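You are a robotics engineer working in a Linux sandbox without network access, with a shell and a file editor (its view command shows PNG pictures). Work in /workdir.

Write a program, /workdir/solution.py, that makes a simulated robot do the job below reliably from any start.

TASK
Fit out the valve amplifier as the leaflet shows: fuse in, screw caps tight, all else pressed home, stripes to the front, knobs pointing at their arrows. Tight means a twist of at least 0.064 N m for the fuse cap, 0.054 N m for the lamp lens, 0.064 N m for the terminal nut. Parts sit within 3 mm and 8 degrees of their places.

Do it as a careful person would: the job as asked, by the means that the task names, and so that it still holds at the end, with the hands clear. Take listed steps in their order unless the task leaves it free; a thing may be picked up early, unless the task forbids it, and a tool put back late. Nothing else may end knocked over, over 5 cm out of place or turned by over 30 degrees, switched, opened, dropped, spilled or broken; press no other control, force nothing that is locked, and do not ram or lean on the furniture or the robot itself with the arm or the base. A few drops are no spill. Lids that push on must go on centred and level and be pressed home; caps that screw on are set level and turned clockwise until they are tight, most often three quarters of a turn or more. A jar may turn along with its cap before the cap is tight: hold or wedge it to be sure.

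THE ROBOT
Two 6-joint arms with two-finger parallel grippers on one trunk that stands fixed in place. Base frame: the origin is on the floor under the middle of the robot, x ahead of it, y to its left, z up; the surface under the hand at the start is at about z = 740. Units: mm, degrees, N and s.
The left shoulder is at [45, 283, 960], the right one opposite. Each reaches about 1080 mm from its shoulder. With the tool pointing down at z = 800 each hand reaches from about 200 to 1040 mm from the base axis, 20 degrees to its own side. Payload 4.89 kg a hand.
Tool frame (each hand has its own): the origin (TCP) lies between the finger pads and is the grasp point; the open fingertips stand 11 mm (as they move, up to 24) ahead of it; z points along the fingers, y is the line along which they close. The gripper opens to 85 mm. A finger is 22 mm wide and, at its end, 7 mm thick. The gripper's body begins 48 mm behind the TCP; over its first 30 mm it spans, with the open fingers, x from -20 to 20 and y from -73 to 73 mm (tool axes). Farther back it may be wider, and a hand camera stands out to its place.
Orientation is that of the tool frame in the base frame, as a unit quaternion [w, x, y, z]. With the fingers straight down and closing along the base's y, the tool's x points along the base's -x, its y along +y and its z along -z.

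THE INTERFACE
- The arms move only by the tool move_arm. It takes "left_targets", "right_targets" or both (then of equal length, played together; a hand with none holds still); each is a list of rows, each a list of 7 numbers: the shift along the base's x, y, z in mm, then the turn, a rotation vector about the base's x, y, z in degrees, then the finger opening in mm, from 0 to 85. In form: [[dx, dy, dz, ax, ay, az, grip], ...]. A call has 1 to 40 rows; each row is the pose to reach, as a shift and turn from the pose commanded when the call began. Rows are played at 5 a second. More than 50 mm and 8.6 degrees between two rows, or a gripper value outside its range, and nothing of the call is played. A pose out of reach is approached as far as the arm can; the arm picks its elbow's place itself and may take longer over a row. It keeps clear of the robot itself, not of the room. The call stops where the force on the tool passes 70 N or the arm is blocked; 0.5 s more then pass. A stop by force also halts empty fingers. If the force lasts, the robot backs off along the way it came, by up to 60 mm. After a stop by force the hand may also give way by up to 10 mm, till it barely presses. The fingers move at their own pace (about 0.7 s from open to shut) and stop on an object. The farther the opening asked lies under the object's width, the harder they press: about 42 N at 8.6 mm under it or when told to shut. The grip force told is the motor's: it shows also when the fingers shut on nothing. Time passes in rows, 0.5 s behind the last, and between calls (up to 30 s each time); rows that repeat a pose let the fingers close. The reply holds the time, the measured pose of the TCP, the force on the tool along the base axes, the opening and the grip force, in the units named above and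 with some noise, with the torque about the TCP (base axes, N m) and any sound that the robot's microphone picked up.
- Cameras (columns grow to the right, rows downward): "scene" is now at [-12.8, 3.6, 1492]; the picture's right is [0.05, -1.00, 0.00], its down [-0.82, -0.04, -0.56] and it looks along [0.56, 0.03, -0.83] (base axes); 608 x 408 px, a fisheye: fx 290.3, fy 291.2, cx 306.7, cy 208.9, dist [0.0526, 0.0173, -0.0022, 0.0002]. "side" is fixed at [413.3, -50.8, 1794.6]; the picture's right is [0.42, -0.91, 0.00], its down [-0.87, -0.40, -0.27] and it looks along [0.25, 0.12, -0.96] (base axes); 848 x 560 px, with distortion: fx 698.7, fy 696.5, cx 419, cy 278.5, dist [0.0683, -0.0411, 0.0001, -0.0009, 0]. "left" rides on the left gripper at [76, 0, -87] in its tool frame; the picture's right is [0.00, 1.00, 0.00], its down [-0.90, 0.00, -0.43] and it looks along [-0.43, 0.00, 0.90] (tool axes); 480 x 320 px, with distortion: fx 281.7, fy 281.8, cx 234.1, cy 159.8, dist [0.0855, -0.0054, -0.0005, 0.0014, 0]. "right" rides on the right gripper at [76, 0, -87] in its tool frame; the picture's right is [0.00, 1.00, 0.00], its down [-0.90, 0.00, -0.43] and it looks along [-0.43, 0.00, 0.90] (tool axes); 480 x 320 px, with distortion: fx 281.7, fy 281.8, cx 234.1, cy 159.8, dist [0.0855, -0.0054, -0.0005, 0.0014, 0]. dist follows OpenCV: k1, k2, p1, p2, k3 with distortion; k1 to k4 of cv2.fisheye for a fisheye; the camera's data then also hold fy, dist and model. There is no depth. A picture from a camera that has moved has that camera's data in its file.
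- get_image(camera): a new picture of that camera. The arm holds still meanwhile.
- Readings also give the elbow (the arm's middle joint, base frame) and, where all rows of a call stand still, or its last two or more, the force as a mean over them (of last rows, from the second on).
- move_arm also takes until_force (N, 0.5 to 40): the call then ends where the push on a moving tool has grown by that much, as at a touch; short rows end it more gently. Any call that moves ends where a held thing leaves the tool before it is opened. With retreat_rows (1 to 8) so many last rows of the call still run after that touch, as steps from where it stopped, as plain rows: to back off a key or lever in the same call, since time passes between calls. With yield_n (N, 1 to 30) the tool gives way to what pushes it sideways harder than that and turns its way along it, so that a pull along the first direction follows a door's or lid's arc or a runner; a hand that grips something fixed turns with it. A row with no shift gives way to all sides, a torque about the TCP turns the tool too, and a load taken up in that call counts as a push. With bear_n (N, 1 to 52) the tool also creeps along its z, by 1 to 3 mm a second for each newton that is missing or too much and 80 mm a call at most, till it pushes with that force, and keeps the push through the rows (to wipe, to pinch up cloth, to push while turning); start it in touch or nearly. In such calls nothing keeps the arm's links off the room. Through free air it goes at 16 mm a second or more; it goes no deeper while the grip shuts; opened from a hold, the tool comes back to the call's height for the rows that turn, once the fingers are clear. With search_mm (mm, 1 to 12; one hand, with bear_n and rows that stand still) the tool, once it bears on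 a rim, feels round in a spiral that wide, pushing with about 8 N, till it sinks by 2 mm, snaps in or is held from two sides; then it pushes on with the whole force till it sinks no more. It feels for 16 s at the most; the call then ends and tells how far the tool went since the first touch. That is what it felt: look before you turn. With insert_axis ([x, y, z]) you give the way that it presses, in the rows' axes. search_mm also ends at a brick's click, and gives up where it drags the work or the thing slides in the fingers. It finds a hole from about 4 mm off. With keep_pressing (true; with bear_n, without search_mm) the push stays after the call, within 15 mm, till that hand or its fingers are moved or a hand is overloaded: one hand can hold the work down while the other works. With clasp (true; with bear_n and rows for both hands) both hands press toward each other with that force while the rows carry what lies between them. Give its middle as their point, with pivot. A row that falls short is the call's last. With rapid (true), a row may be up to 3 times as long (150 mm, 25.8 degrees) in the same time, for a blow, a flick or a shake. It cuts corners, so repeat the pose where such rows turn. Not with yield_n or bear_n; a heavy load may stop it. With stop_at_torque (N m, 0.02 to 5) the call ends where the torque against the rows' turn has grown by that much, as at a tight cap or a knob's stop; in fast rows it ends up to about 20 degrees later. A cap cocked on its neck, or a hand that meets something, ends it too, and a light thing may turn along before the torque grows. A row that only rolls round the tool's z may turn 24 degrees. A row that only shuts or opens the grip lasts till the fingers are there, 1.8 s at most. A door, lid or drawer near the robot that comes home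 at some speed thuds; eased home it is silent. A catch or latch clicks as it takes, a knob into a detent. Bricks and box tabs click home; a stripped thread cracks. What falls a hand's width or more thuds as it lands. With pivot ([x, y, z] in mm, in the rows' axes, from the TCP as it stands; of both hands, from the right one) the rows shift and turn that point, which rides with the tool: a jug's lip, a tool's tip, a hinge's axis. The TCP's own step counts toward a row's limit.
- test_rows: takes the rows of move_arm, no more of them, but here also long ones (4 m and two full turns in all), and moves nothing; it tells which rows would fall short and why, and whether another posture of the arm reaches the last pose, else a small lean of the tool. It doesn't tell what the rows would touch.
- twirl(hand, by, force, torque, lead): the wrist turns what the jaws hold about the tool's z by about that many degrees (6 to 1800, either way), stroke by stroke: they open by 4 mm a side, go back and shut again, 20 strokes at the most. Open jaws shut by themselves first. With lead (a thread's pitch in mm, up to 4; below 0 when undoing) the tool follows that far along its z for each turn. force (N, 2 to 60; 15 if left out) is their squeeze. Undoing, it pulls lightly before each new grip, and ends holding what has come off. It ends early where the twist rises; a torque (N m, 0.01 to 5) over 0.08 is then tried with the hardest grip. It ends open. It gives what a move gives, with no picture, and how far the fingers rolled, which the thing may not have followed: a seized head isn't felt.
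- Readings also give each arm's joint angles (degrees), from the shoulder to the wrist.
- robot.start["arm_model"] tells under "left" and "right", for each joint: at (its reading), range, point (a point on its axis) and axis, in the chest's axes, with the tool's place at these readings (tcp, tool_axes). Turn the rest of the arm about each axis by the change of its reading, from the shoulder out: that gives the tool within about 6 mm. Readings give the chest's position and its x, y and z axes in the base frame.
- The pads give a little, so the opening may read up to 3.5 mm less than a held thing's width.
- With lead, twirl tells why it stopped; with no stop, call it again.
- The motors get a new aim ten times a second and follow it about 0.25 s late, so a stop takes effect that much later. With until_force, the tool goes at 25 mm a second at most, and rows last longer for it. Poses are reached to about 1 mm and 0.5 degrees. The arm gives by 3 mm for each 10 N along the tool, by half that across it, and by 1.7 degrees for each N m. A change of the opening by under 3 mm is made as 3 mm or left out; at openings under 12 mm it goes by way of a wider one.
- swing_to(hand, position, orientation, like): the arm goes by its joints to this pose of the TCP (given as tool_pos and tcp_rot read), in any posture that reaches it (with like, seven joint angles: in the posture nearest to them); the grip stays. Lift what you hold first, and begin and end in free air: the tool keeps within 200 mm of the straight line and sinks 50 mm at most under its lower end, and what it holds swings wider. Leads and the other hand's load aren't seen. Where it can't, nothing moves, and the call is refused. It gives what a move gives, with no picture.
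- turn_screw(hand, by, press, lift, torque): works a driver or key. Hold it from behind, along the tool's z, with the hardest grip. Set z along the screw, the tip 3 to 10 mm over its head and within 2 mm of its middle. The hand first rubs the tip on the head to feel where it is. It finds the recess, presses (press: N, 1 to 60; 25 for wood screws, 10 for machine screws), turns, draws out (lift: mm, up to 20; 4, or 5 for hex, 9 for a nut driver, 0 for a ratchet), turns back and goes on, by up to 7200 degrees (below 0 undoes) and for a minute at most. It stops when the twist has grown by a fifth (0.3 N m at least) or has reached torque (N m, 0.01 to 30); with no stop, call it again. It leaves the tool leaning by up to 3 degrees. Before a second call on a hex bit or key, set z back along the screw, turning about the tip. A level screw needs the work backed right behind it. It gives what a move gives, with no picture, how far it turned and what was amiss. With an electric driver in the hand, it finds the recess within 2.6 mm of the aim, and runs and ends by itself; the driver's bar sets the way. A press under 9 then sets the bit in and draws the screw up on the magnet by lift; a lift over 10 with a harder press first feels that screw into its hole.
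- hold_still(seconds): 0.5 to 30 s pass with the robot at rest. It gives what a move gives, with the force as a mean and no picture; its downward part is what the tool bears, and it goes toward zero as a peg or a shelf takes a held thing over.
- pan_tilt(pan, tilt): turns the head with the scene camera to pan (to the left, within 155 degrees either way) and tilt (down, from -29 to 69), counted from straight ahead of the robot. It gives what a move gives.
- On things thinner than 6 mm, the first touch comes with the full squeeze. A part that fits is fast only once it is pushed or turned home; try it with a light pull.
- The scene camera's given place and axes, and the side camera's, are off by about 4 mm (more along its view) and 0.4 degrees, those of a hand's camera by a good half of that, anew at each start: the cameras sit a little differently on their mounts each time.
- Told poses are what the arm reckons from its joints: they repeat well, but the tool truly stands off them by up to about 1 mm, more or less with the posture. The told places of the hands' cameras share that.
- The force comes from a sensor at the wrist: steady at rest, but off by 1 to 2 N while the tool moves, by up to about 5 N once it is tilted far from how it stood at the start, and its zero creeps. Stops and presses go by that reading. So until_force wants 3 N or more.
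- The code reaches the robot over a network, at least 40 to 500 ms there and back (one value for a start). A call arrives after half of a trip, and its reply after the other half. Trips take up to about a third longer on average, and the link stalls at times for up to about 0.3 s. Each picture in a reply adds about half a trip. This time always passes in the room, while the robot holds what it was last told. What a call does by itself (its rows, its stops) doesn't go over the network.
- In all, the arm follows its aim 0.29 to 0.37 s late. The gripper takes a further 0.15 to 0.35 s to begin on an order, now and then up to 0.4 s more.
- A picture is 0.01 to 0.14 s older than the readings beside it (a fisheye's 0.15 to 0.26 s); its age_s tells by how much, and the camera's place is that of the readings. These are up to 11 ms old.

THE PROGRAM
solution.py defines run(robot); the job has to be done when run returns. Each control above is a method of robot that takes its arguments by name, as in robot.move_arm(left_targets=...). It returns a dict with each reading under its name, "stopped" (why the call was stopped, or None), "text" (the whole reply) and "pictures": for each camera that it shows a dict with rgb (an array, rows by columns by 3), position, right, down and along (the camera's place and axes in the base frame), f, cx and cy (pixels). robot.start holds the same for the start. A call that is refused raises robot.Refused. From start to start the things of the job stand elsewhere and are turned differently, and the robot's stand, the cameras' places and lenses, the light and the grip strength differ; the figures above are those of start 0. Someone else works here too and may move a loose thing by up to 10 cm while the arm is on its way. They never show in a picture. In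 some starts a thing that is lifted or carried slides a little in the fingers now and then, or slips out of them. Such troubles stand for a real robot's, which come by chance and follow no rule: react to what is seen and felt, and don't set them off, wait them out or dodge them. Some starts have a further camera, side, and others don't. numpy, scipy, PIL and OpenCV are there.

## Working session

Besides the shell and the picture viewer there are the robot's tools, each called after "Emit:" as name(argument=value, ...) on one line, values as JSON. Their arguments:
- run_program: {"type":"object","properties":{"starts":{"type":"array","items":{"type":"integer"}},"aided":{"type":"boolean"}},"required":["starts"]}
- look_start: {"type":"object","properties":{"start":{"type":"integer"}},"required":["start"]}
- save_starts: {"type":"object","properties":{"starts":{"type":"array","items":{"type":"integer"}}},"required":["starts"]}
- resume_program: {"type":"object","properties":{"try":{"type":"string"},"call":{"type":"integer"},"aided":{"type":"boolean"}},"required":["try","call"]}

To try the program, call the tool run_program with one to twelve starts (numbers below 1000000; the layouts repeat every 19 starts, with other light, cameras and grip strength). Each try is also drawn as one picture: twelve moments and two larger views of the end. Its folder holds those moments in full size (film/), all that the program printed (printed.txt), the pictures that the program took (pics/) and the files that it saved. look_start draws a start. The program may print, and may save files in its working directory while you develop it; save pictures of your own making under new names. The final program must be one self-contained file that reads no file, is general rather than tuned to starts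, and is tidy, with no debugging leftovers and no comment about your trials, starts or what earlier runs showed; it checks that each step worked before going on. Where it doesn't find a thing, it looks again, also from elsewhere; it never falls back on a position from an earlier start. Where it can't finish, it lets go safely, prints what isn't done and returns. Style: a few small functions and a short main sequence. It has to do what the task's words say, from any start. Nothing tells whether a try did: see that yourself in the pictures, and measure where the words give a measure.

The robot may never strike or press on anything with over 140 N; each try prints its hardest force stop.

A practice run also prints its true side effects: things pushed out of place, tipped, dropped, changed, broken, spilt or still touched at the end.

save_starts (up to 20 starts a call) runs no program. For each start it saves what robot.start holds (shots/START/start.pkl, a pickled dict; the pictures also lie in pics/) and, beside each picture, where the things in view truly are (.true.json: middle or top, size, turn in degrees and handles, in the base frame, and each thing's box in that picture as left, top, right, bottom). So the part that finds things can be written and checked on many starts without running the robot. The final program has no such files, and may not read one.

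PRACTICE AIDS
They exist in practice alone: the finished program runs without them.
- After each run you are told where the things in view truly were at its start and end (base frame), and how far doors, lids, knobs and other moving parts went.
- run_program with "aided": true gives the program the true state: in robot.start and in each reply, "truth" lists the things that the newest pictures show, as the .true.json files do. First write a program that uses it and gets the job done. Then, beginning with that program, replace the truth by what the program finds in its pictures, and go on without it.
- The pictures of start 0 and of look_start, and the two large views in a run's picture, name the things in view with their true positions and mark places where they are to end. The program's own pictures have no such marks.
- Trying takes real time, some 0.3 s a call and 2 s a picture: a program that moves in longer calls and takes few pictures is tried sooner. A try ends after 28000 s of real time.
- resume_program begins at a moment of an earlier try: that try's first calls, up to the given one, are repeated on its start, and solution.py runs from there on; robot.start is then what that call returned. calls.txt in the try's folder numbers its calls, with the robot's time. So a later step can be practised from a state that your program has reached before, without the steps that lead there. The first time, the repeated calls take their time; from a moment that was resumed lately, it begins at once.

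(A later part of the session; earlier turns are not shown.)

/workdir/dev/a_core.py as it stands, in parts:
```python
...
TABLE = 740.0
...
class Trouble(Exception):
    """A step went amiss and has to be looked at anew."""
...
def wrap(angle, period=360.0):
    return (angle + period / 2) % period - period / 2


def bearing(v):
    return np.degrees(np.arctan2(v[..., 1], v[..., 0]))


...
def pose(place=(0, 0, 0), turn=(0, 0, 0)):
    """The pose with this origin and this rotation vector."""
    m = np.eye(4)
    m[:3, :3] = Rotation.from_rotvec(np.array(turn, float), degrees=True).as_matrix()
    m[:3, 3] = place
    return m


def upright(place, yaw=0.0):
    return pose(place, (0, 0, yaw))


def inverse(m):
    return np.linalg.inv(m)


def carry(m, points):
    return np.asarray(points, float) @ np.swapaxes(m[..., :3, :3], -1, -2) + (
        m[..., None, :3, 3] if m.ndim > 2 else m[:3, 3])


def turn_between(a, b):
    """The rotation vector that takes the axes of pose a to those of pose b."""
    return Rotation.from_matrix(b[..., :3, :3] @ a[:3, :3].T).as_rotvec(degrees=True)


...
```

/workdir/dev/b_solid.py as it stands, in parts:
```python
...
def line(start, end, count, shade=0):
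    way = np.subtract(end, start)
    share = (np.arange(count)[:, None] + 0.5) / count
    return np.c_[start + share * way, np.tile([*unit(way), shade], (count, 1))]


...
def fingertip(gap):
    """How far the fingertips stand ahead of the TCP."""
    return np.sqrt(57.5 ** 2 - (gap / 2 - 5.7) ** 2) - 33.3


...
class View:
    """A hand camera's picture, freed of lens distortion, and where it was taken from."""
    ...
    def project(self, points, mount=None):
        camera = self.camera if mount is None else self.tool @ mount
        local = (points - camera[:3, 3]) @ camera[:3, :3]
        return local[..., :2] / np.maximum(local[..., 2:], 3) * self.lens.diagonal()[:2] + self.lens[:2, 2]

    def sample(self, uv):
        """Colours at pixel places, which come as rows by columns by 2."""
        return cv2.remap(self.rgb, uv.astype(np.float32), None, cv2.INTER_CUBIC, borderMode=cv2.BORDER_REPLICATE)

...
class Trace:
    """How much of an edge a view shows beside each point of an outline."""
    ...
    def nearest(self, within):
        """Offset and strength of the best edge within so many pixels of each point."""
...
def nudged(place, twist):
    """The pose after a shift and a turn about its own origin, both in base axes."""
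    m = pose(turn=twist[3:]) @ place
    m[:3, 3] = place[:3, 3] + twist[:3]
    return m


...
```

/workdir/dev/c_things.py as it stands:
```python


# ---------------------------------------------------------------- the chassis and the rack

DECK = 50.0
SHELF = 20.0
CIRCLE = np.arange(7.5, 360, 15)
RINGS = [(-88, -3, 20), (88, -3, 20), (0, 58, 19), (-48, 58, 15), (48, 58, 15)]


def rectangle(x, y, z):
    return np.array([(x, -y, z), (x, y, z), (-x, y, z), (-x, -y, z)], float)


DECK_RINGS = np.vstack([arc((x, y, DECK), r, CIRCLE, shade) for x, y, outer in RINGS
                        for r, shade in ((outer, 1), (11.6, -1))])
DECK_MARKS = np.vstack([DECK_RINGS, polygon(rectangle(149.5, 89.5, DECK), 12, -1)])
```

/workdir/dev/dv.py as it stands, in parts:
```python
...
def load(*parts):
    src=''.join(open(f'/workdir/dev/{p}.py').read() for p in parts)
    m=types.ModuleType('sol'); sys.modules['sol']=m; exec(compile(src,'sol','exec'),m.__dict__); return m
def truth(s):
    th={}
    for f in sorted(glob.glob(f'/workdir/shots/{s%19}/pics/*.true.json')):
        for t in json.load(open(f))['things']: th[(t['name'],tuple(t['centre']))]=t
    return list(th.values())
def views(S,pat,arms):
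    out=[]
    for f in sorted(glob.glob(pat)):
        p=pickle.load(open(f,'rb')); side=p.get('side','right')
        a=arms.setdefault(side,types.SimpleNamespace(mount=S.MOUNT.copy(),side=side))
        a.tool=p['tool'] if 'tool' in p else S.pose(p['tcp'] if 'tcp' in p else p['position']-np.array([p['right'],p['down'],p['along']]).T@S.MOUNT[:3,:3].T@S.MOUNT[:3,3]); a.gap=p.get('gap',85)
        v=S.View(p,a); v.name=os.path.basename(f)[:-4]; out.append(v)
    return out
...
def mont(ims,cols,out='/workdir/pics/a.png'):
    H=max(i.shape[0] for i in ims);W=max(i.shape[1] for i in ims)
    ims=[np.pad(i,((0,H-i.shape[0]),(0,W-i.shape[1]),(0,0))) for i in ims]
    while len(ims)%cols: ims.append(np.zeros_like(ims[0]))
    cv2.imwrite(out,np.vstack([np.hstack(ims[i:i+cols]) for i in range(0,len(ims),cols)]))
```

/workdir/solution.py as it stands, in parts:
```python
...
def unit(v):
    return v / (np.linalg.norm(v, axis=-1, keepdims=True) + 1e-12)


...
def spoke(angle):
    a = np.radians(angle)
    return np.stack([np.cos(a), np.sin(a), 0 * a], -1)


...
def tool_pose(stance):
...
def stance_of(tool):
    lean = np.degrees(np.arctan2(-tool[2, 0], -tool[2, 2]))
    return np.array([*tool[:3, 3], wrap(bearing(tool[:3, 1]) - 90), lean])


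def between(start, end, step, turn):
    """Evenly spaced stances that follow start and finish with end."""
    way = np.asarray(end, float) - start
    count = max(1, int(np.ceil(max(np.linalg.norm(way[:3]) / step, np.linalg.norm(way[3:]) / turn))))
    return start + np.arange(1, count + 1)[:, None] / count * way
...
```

View /workdir/pics/a.png

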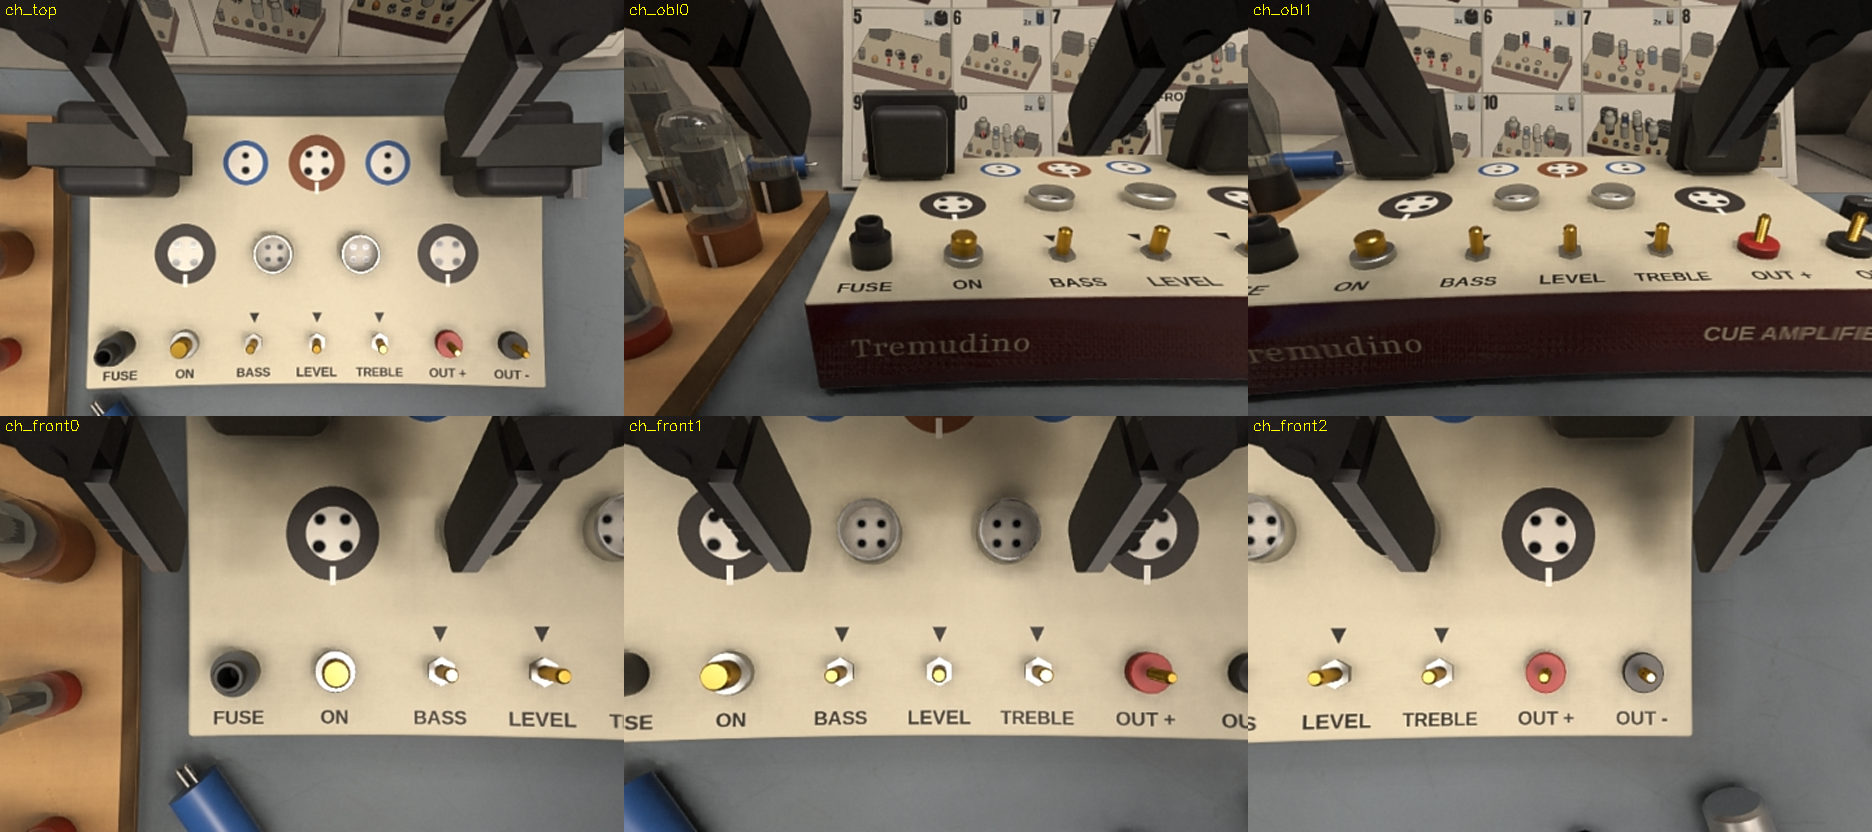

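View /workdir/pics/b.png

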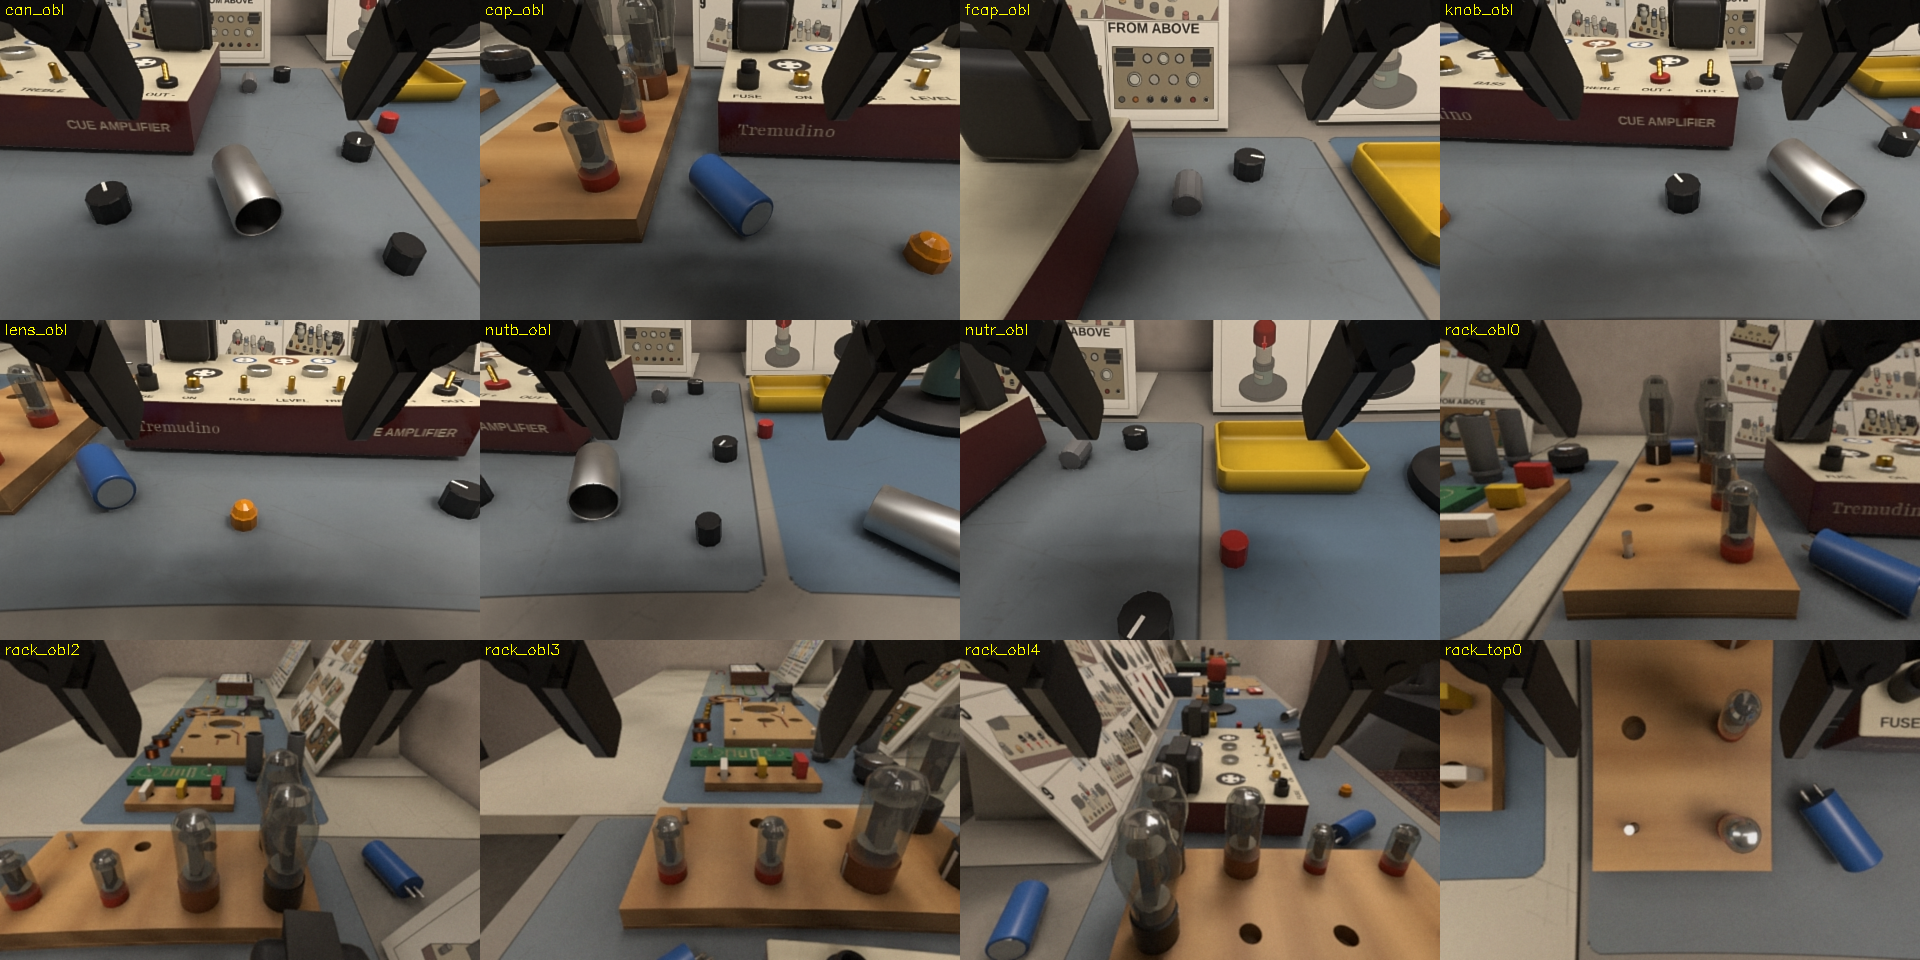

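```bash
cd /workdir/dev && cat >> c_things.py <<'EOF'


def calibrate(views, chassis):
    """Find how the camera sits on its hand from views of the deck from all round; returns the chassis's pose."""
    arm, free = views[0].arm, np.vstack([SLIDING, SHIFTS[2]]) * [[1], [1], [0.3], [1]]
    for reach in (9, 2, 0):
        seen = [fit([view], lambda eye: DECK_MARKS, chassis, free, reach) for view in views]
        traces = [Trace(view, DECK_RINGS, place, 0, None) for view, (place, quality, _) in zip(views, seen) if quality > 0.4]
        edges = [(t, *t.nearest(1.2)) for t in traces if len(t.points) > 20]
        if len(edges) < 4:
            raise Trouble("the deck did not show well enough to set up a camera")

        def guess(x, start=upright([*chassis[:2, 3], TABLE], bearing(chassis[:3, 0]))):
            return MOUNT @ pose(x[:3], x[3:6]), nudged(start, np.r_[x[6:9], 0, 0, x[9]])

        def misfit(x):
            mount, place = guess(x)
            off = np.concatenate([(((t.view.project(carry(place, t.local), mount) - t.uv) * t.normal).sum(1) - offset)
                                  * strength for t, offset, strength in edges])
            return np.r_[off / np.sqrt(1 + np.abs(off) / 0.3), x[:3] / 5, x[3:6] / 0.6, x[8] / 2]

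        arm.mount, chassis = guess(least_squares(misfit, np.zeros(10)).x)
    return chassis
EOF
cat > t1.py <<'EOF'
from dv import *
S=load('a_core','b_solid','c_things')
import time
out={}
for s in [0,1,2,3,8,10,14,15,16,17,18]:
    ch=[t for t in truth(s) if 'chassis' in t['name']][0]; arms={}
    for side in('left','right'):
        vs=views(S,f'/workdir/runs/008_start{s}/c_{side}*.pkl',arms)
        pl=S.upright([ch['centre'][0]+2,ch['centre'][1]-2,740],ch['yaw']+1); t=time.time()
        pl=S.calibrate(vs,pl)
        per=[S.fit([v],lambda e:S.DECK_RINGS,pl,S.SLIDING*[[1],[1],[.4]],0) for v in vs]
        d=S.inverse(S.MOUNT)@vs[0].arm.mount
        out[s,side]=(vs[0].arm.mount,pl)
        print(s,side[0],d[:3,3],S.turn_between(np.eye(4),d),pl[:3,3]-[*ch['centre'][:2],740],round(S.wrap(S.bearing(pl[:3,0])-ch['yaw']),2),'max dev',max(np.linalg.norm((p[0]-pl)[:3,3]) for p in per).round(2),round(min(p[1] for p in per),2),round(time.time()-t,1))
pickle.dump(out,open('cal.pkl','wb'))
EOF
python t1.py
```

```text
0 l [ 4.66  0.21 -2.22] [-0.29  0.09  0.41] [-1.13 -0.18  0.8 ] -0.92 max dev 0.43 0.84 0.5
0 r [0.53 0.76 4.58] [-0.07  0.24 -0.25] [-0.22 -0.44  0.32] -0.04 max dev 0.26 0.83 0.5
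1 l [-2.15  1.15 -0.24] [-0.17  0.02  0.14] [-0.76  0.29  0.38] -0.25 max dev 0.18 0.81 0.6
1 r [-0.92  2.64  1.28] [ 0.03 -0.05  0.28] [ 0.44  0.35 -0.02] -0.32 max dev 0.45 0.89 0.5
2 l [ 0.68 -0.81 -6.82] [-0.33 -0.11 -0.03] [-0.54 -0.21  0.08] -0.1 max dev 0.11 0.88 0.6
2 r [-1.74 -0.77  2.44] [-0.23 -0.04  0.2 ] [ 0.31 -0.17 -0.9 ] -0.41 max dev 0.28 0.88 0.5
3 l [0.84 1.   2.47] [0.18 0.11 0.11] [ 0.05 -0.94  0.8 ] -0.11 max dev 0.26 0.85 0.5
3 r [-0.8  -1.4  -1.91] [-0.09  0.28  0.39] [ 0.21 -0.81 -0.87] -0.01 max dev 0.18 0.78 0.5
8 l [1.09 0.17 0.71] [-0.17 -0.09  0.01] [-0.18  0.14  0.27] -0.27 max dev 0.3 0.85 0.6
8 r [0.12 1.67 6.37] [-0.35  0.2  -0.39] [-0.23  0.43  0.13] 0.32 max dev 0.25 0.83 0.5
10 l [-1.47  1.61  0.44] [ 0.01 -0.01  0.06] [ 0.28 -0.12  0.43] -0.12 max dev 0.16 0.89 0.5
10 r [-0.76  1.19 -2.25] [-0.11  0.07 -0.07] [ 0.32 -1.21 -0.35] -0.09 max dev 0.22 0.88 0.5
14 l [1.18 1.34 1.19] [ 0.23 -0.24  0.33] [-0.4   0.09  0.61] -0.06 max dev 0.24 0.76 0.5
14 r [-0.29 -0.68 -1.92] [-0.01 -0.14  0.37] [-0.3   0.09  0.04] 0.13 max dev 0.4 0.78 0.5
15 l [ 0.36 -1.79 -3.3 ] [0.08 0.11 0.33] [-0.13 -0.13  0.08] -0.52 max dev 0.33 0.81 0.4
15 r [-1.83 -0.39 -5.23] [ 0.03  0.03 -0.12] [ 0.03 -0.38  0.35] -0.22 max dev 0.43 0.8 0.5
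16 l [ 0.28 -0.94 -2.06] [-0.14  0.12  0.02] [ 0.02 -0.56  0.39] -0.29 max dev 0.58 0.84 0.5
16 r [ 0.7   0.63 -0.36] [-0.05  0.16 -0.13] [-0.46  0.19 -0.89] -0.23 max dev 0.22 0.79 0.5
17 l [-0.23 -0.39 -3.22] [-0.14  0.25 -0.27] [ 0.75  0.31 -0.24] 0.28 max dev 0.27 0.88 0.4
17 r [-0.03  0.11 -0.23] [-0.35  0.31 -0.44] [-0.18  0.02  0.66] 0.46 max dev 0.25 0.86 0.4
18 l [-1.14 -0.53  4.56] [-0.09  0.03  0.02] [-0.59  0.99 -0.03] 0.06 max dev 0.46 0.82 0.5
18 r [-0.38  1.75  0.55] [0.02 0.16 0.03] [-0.09 -0.1   0.23] -0.22 max dev 0.56 0.84 0.4
```

```bash
cd /workdir/dev && cat > t2.py <<'EOF'
from dv import *
S=load('a_core','b_solid','c_things')
cal=pickle.load(open('cal.pkl','rb'))
sets=[]
for (s,side),(m,pl) in cal.items():
    vs=views(S,f'/workdir/runs/008_start{s}/c_{side}*.pkl',{}); vs[0].arm.mount=m
    for v in vs:
        p,q,n=S.fit([v],lambda e:S.DECK_RINGS,pl,S.SLIDING*[[1],[1],[.4]],0); sets.append((v,p))
def measure(name,x0,far=False,near=False):
    x=np.array(x0,float)
    for it in range(6):
        data=[]
        for v,pl in sets:
            eye=S.carry(S.inverse(pl),v.eye)-[x[0],x[1],0]; ang=np.arange(0,360,15.)
            d=abs(S.wrap(ang-S.bearing(eye)))
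            if near: ang=ang[d<80]
            if far: ang=ang[d>100]
            t=S.Trace(v,S.arc((x[0],x[1],x[2]),x[3],ang),pl,1,None)
            if len(t.points)<len(ang): continue
            data.append((t,pl,ang,*t.nearest(2 if it<2 else 1)))
        def res(y):
            e=np.concatenate([(((t.view.project(S.carry(pl,S.arc(y[:3],y[3],a)[:,:3]))-t.uv)*t.normal).sum(1)-o)*s for t,pl,a,o,s in data])
            return e/np.sqrt(1+abs(e)/.3)
        r=S.least_squares(res,x); x=r.x
    print(name,x,len(data),np.median(abs(r.fun)).round(3))
if __name__=='__main__':
  for n,x,k in [('outL',(-88,-3,50,20),{}),('outR',(88,-3,50,20),{}),('outRin',(88,-3,50,11.6),{}),('rect',(0,58,50,19),{}),('rectin',(0,58,50,11.6),{}),('capR',(48,58,50,15),{}),('capRin',(48,58,50,11.6),{}),
   ('skirt top',(30,-3,57,13),{}),('skirt foot',(30,-3,50,13),dict(near=1)),('skirt topL',(-30,-3,57,13),{}),
   ('fuse foot',(-128,-62,50,9),dict(near=1)),('fuse top',(-128,-62,76,6),dict(far=1)),('fuse hole',(-128,-62,76,3.5),{}),('fuse shoulder',(-128,-62,66,9),dict(near=1)),
   ('lamp foot',(-88,-62,50,9),dict(near=1)),('lamp top',(-88,-62,62,6),{}),
   ('knob top',(0,-62,68,3),{}),('knob topR',(42,-62,68,3),{}),('knob topL',(-42,-62,68,3),{}),
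   ('red foot',(88,-62,50,9),dict(near=1)),('red top',(88,-62,55,9),dict(far=1)),('black foot',(128,-62,50,9),dict(near=1)),('post top',(88,-62,72,2.5),{})]:
    measure(n,x,**k)
EOF
python t2.py
```

```text
outL [-88.05  -3.06  49.93  19.89] 130 0.074
outR [88.   -3.06 49.95 19.93] 126 0.074
outRin [87.96 -3.   50.06 11.7 ] 132 0.101
rect [ 0.02 58.   49.99 18.97] 132 0.057
rectin [ 0.01 58.   50.06 11.76] 132 0.091
capR [48.   58.08 50.   14.92] 132 0.061
capRin [47.99 57.99 50.01 11.7 ] 132 0.063
skirt top [28.91 -2.98 56.95 12.63] 132 0.131
skirt foot [29.1  -2.94 49.14 12.89] 132 0.172
skirt topL [-29.07  -2.98  57.01  12.64] 132 0.129
fuse foot [-127.95  -61.93   50.2     8.76] 75 0.118
fuse top [-127.68  -62.1    75.05    6.82] 73 0.154
fuse hole [-127.47  -61.82   74.31    3.01] 75 0.28
fuse shoulder [-128.08  -62.02   61.89    9.06] 72 0.12
lamp foot [-86.97 -61.93  50.55   9.18] 117 0.109
lamp top [-87.03 -62.01  60.71   5.69] 106 0.198
knob top [ -0.03 -62.54  63.29   2.44] 132 0.246
knob topR [ 41.83 -62.47  63.3    2.41] 132 0.249
knob topL [-41.8  -62.43  63.41   2.46] 132 0.248
red foot [ 86.89 -61.95  50.39   8.41] 122 0.089
red top [ 86.94 -61.97  54.1    8.42] 106 0.128
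black foot [127.85 -61.95  50.18   8.17] 75 0.116
post top [ 86.85 -61.96  68.     1.44] 117 0.186
```

```bash
cd /workdir && python - <<'EOF'
import cv2,pickle,numpy as np
def crop(f,box,sc):
    i=pickle.load(open(f'runs/005_start1/{f}.pkl','rb'))['rgb'][::-1,::-1,::-1]
    x0,y0,x1,y1=box
    return cv2.resize(i[y0:y1,x0:x1],None,fx=sc,fy=sc,interpolation=cv2.INTER_CUBIC)
a=crop('ch_obl0',(160,130,460,230),5); b=crop('ch_obl1',(180,130,480,230),5)
cv2.imwrite('pics/a.png',np.vstack([a,b]))
EOF
```

```text
(no output)
```

View /workdir/pics/a.png

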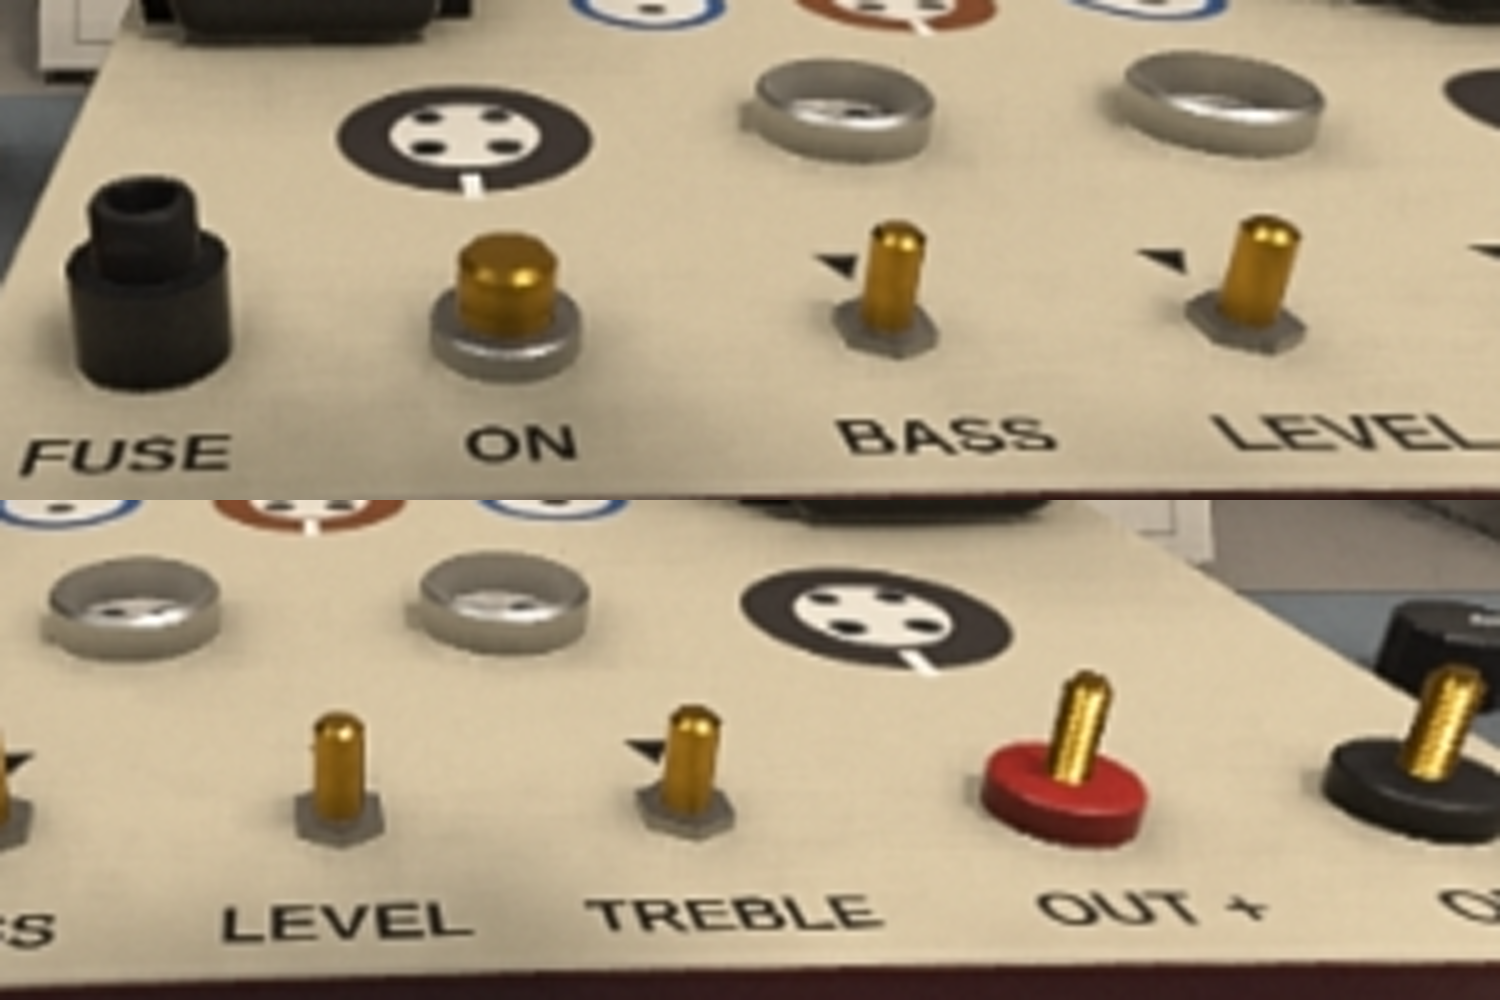

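```bash
cd /workdir/dev
cat > d_arm.py <<'EOF'


# ---------------------------------------------------------------- the arms

SPAN, ROLL = 812.0, 165.0


class Arm:
    """One arm: its readings, its reach and its plain moves."""

    def __init__(self, robot, side):
        self.robot, self.side = robot, side
        self.sign = 1 if side == "left" else -1
        self.shoulder = np.array(robot.start["chest position"]) + (60, 420 * self.sign, 0)
        self.mount, self.grip = MOUNT, 85.0
        self.read(robot.start)

    def read(self, reply):
        w, x, y, z = reply[self.side + "_tcp_rot"]
        self.tool = pose(reply[self.side + "_tool_pos"], Rotation.from_quat([x, y, z, w]).as_rotvec(degrees=True))
        self.gap = reply[self.side + "_finger_gap"]
        self.force = np.array(reply[self.side + "_contact_force"])
        self.reply = reply
        return reply

    def links(self, tool):
        """Where the wrist's joints lie for tool poses, how far the arm spans and how far the hand rolls."""
        z = tool[..., :3, 2]
        wrist = tool[..., :3, 3] - 242 * z
        out = wrist - self.shoulder
        aside = np.degrees(np.arcsin(np.minimum(134 / np.hypot(out[..., 0], out[..., 1]), 1)))
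        plane = bearing(out) + self.sign * aside
        across = spoke(plane + 90)
        stem = unit(np.cross(z, across))
        root = wrist - 100 * stem + self.sign * 134 * across
        roll = np.degrees(np.arctan2((tool[..., :3, 1] * stem).sum(-1), -(tool[..., :3, 0] * stem).sum(-1)))
        return wrist, stem, root, np.linalg.norm(root - self.shoulder, axis=-1), roll, plane

    def reaches(self, tool):
        *_, span, roll, _ = self.links(tool)
        return (span < SPAN) & (span > 250) & (np.abs(roll) < ROLL)

    def unwound(self, stance):
        """The same stance, with its heading counted the way that the wrist really turns."""
        *_, roll, plane = self.links(tool_pose(stance))
        return np.r_[stance[:3], plane - roll + wrap(stance[3] - plane + roll), stance[4]]

    @property
    def stance(self):
        return self.unwound(stance_of(self.tool))

    def move(self, tools, grip=None, **options):
        """Play tool poses as the rows of one call; returns why it was stopped, if it was."""
        self.grip = self.grip if grip is None else float(np.clip(grip, 0, 85))
        tools = np.array(tools)
        rows = np.c_[tools[:, :3, 3] - self.tool[:3, 3], turn_between(self.tool, tools), np.full(len(tools), self.grip)]
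        return self.read(self.robot.move_arm(**{self.side + "_targets": rows.tolist()}, **options))["stopped"]

    def look(self):
        return View(self.robot.get_image(camera=self.side)["pictures"][self.side], self)
EOF
cat > x_lib.py <<'EOF'


import pickle, json, os
np.set_printoptions(precision=2, suppress=True, linewidth=170)
LOG=open('log.txt','w')
def log(*a): print(*a,file=LOG,flush=True)
def go(A, st, grip=None, step=40):
    path=between(A.stance,A.unwound(np.array(st,float)),step,8)
    assert A.reaches(tool_pose(path)).all(),(st,A.links(tool_pose(path))[3:])
    for i in range(0,len(path),20):
        assert not A.move(tool_pose(path[i:i+20]),grip),A.reply['text']
    err=np.linalg.norm(A.tool[:3,3]-st[:3]); assert err<4,(err,A.reply['text'])
def exact(A,st,grip=None,step=15):
    go(A,st,grip,step); e=A.stance-A.unwound(np.array(st,float)); go(A,st); log('exact',e,A.stance-A.unwound(np.array(st,float)))
def pic(A,name):
    p=A.robot.get_image(camera=A.side)['pictures'][A.side]
    p.update(tool=A.tool,gap=A.gap,side=A.side,mount=A.mount)
    pickle.dump(p,open(name+'.pkl','wb')); return View(p,A)
def park(A): go(A,[280,640*A.sign,1080,A.sign*20,0])
def things(robot):
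    tr={}
    for x in robot.start['truth']: tr[x['name'],tuple(x['centre'])]=x
    return list(tr.values())
def brief(A,tag):
    r=A.reply; s=A.side
    log(tag,'t',r['t'],A.stance,'F',A.force,'M',r[s+'_moment'],'gap',A.gap,r[s+'_grip_force'],'stop',r['stopped'],'|',' '.join(l for l in r['text'].split('\n') if not l.startswith(('left_','right_','t:','chest','head'))))
def setup(A,ch):
    vs=[]; out=bearing(ch[:3,3]-A.shoulder)
    for i,(h,lean,sx) in enumerate([(130,-25,0),(90,0,0),(0,0,50),(0,20,-50),(-90,0,0),(-130,-25,0)]):
        st=np.array([ch[0,3],ch[1,3],930,out+h,lean]); st[:3]+=ch[:3,0]*sx-spoke(st[3])*(lean*3+20)
        while not A.reaches(tool_pose(st)): st[:2]+=10*unit(A.shoulder[:2]-st[:2])
        if i==0: go(A,[*st[:2],1000,st[3],st[4]]) if A.reaches(tool_pose([*st[:2],1000,st[3],st[4]])) else None
        go(A,st); vs.append(pic(A,f'c_{A.side}{i}'))
    return calibrate(vs,ch)
EOF
cat > x_a.py <<'EOF'
def run(robot):
    L,R=Arm(robot,'left'),Arm(robot,'right')
    t=[t for t in things(robot) if t['name']=='amplifier chassis'][0]; ch=upright([*t['centre'][:2],740],t['yaw'])
    park(L);park(R); out={}
    for A in (R,L):
        c=setup(A,ch); out[A.side]=(A.mount,c)
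        go(A,[550,A.sign*150,1050,0,0]); park(A)
    pickle.dump(out,open('cal.pkl','wb'))
    try: print(os.listdir('/workdir/dev')[:2])
    except Exception as e: print(e)
    log(R.reply['t'])
    go(R,[600,-150,1050,0,0]); go(L,[520,300,1100,-60,0]); go(L,[600,60,1070,-90,65])
    for h in (0,90,-90):
        for g in (85,40,20,5):
            if h==-90 and g!=85 or h==0 and g not in(85,20): continue
            go(R,[600,-150,1050,h,0],g); R.move([R.tool]*5)
            v=pic(L,f'g_{h}_{g}'); pickle.dump((R.tool,R.gap),open(f'g_{h}_{g}_other.pk','wb'))
EOF
cat > ../mk.sh <<'EOF'
#!/bin/bash
cd /workdir/dev; cat $(for p in "$@"; do echo $p.py; done) > ../solution.py; python -c "compile(open('/workdir/solution.py').read(),'s','exec')"
EOF
chmod +x ../mk.sh; ../mk.sh a_core b_solid c_things d_arm x_lib x_a
```

```text
(no output)
```

Emit:
run_program(starts=[0], aided=true)

```text
start 0: the program ran to its end; ended at 101 s after 59 calls; force stops 0; side effects: none; picture: runs/009_start0/film.png
truly, at the start (base frame, mm): amplifier chassis middle [644.0, 51.0, 793.0], turned -106.0 degrees; cartridge fuse middle [595.0, 334.0, 760.0], turned 90.0 degrees; output valve middle [805.0, 266.0, 807.0], turned 90.0 degrees; output valve middle [805.0, 334.0, 807.0], turned 90.0 degrees; rectifier valve middle [735.0, 266.0, 796.0], turned 90.0 degrees; driver valve middle [595.0, 266.0, 780.0], turned 90.0 degrees; driver valve middle [665.0, 266.0, 780.0], turned 90.0 degrees; filter capacitor middle [807.0, 73.0, 754.0], turned 50.0 degrees; filter capacitor middle [506.0, 273.0, 754.0], turned 125.0 degrees; screening can middle [923.0, -148.0, 755.0], turned 147.0 degrees; screening can middle [606.0, -193.0, 755.0], turned -46.0 degrees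; pointer knob middle [803.0, -140.0, 748.0], turned 160.0 degrees; pointer knob middle [691.0, -284.0, 748.0], turned -111.0 degrees; pointer knob middle [804.0, -208.0, 748.0], turned -62.0 degrees; fuse cap middle [751.0, -163.0, 753.0], turned -111.0 degrees; lamp lens middle [831.0, -46.0, 749.0], turned 180.0 degrees
truly, at the end (base frame, mm): amplifier chassis middle [644.0, 51.0, 793.0], turned -106.0 degrees; cartridge fuse middle [595.0, 334.0, 760.0], turned 90.0 degrees; output valve middle [805.0, 266.0, 807.0], turned 90.0 degrees; output valve middle [805.0, 334.0, 807.0], turned 90.0 degrees; rectifier valve middle [735.0, 266.0, 796.0], turned 90.0 degrees; driver valve middle [595.0, 266.0, 780.0], turned 90.0 degrees; driver valve middle [665.0, 266.0, 780.0], turned 90.0 degrees; filter capacitor middle [807.0, 73.0, 754.0], turned 50.0 degrees; filter capacitor middle [506.0, 273.0, 754.0], turned 125.0 degrees; screening can middle [923.0, -148.0, 755.0], turned 147.0 degrees; screening can middle [606.0, -193.0, 755.0], turned -46.0 degrees; pointer knob middle [803.0, -140.0, 748.0], turned 160.0 degrees; pointer knob middle [691.0, -284.0, 748.0], turned -111.0 degrees; pointer knob middle [804.0, -208.0, 748.0], turned -62.0 degrees; fuse cap middle [751.0, -163.0, 753.0], turned -111.0 degrees; lamp lens middle [831.0, -46.0, 749.0], turned 180.0 degrees
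['x_a.py', 't1.py']
```

```bash
cd /workdir/dev && cat > t3.py <<'EOF'
from dv import *
S=load('a_core','b_solid','c_things')
ims=[]
for n in ['g_90_85','g_90_40','g_90_20','g_90_5','g_-90_85','g_0_20']:
    f=f'/workdir/runs/009_start0/{n}'; p=pickle.load(open(f+'.pkl','rb')); v=views(S,f+'.pkl',{})[0]; v.arm.mount=p['mount']
    T,gap=pickle.load(open(f+'_other.pk','rb'))
    # rectified view onto the tool plane facing the camera
    ax=1 if '90' in n else 0
    a,z=np.meshgrid(np.arange(-110,110,1/2.8),np.arange(-190,40,1/2.8))
    P=np.zeros(a.shape+(3,)); P[...,ax]=a; P[...,2]=z
    eye=S.carry(S.inverse(T),v.eye); P[...,1-ax]=np.sign(eye[1-ax])*8
    im=v.sample(v.project(S.carry(T,P)))[...,::-1].clip(0,255)
    im=(255*(im/255)**.55).astype(np.uint8).copy()
    for k in range(-100,101,20): cv2.line(im,(int((k+110)*2.8),0),(int((k+110)*2.8),im.shape[0]),(0,200,0) if k else (0,0,255),1)
    for k in range(-180,41,20): cv2.line(im,(0,int((k+190)*2.8)),(im.shape[1],int((k+190)*2.8)),(0,200,0) if k else (0,0,255),1)
    cv2.putText(im,f'{n} {gap} tip {S.fingertip(gap):.1f}',(3,14),0,.6,(0,255,255),2); ims.append(im); print(eye)
mont(ims,3)
EOF
python t3.py
```

```text
[-321.88   -3.73   10.91]
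[-322.98   -3.83   11.81]
[-321.88   -3.93   10.81]
[-321.68   -3.93   11.91]
[321.92   4.77   9.2 ]
[ -1.63 321.71  13.74]
```

View /workdir/pics/a.png

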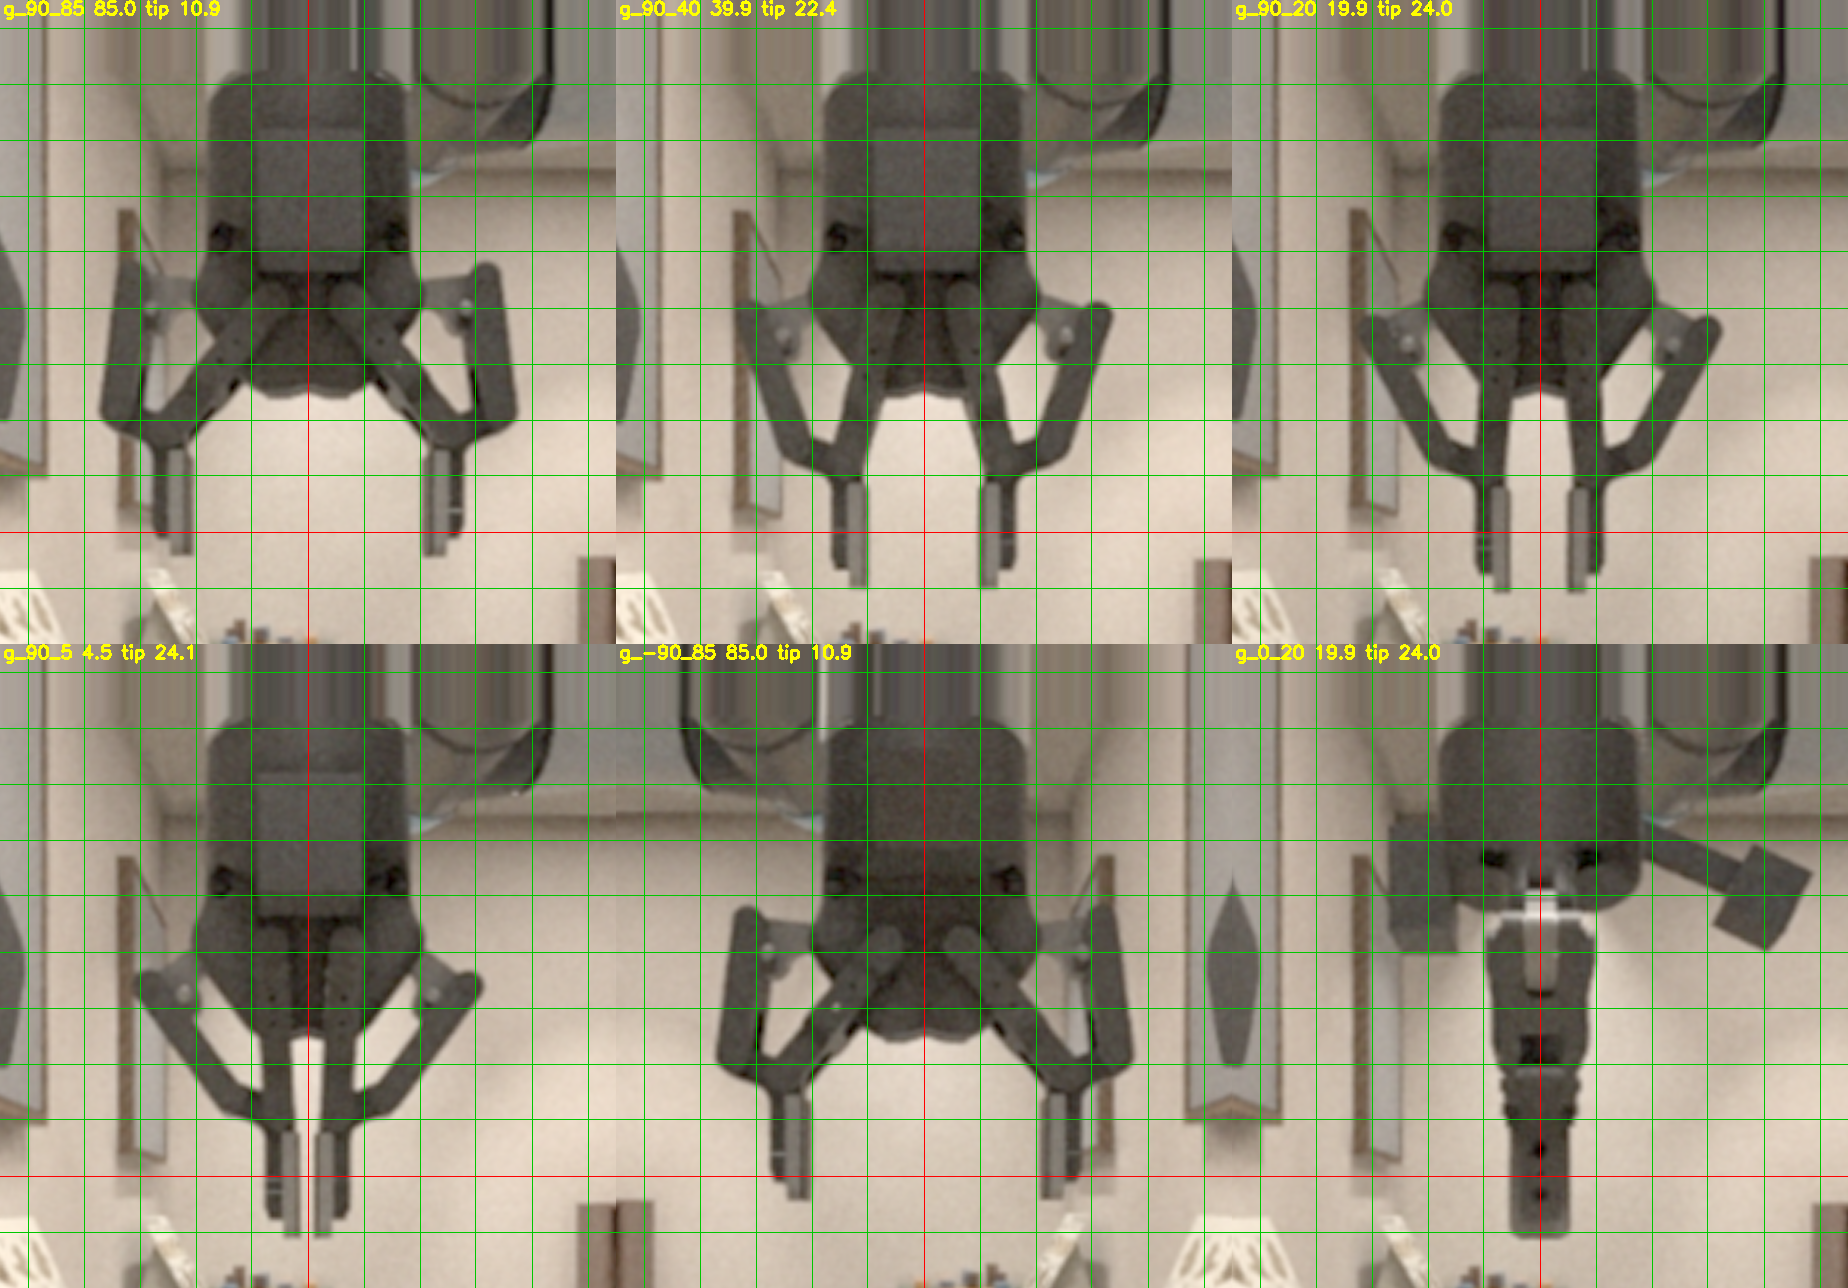

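```bash
cd /workdir/dev
grep -n "" ../runs/009_start0/calls.txt | sed -n 30,42p | cut -c1-150; cat > t4.py <<'EOF'
from dv import *
S=load('a_core','b_solid','c_things')
ims=[]
for n,c,H in [('rack_obl3',(495,266),70),('rack_obl3',(565,266),70),('rack_obl2',(635,266),110),('rack_obl2',(705,266),130),('rack_obl4',(705,334),130),('rack_obl0',(495,334),40)]:
    v=views(S,f'/workdir/runs/005_start1/{n}.pkl',{})[0]
    c=np.array([*c,760.]); side=S.spoke(S.bearing(c-v.eye)-90); k=5
    a,z=np.meshgrid(np.arange(-30,30,1/k),np.arange(125,-15,-1/k))
    im=v.sample(v.project(c+a[...,None]*side+z[...,None]*S.UP))[...,::-1].clip(0,255)
    im=(255*(im/255)**.7).astype(np.uint8).copy()
    for q in range(-10,125,10): cv2.line(im,(0,(125-q)*k),(25 if q%50 else 50,(125-q)*k),(0,255,0),1)
    for q in range(-20,21,10): cv2.line(im,((q+30)*k,0),((q+30)*k,20),(0,255,0),1)
    ims.append(im); print(v.eye-c)
mont(ims,6)
EOF
python t4.py
```

```text
30:30 51.9 s move_arm
31:31 51.9 s get_image
32:32 57.0 s move_arm
33:33 57.9 s move_arm
34:34 61.6 s move_arm
35:35 66.2 s move_arm
36:36 69.2 s move_arm
37:37 71.7 s move_arm
38:38 73.5 s move_arm
39:39 75.2 s move_arm
40:40 75.2 s get_image
41:41 76.8 s move_arm
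42:42 78.5 s move_arm
[  34.71 -155.01  151.2 ]
[ -35.29 -155.01  151.2 ]
[  35.1  -171.2   192.71]
[ -34.9  -171.2   192.71]
[-34.9 136.8 193.1]
[-153.29  -34.3   103.6 ]
```

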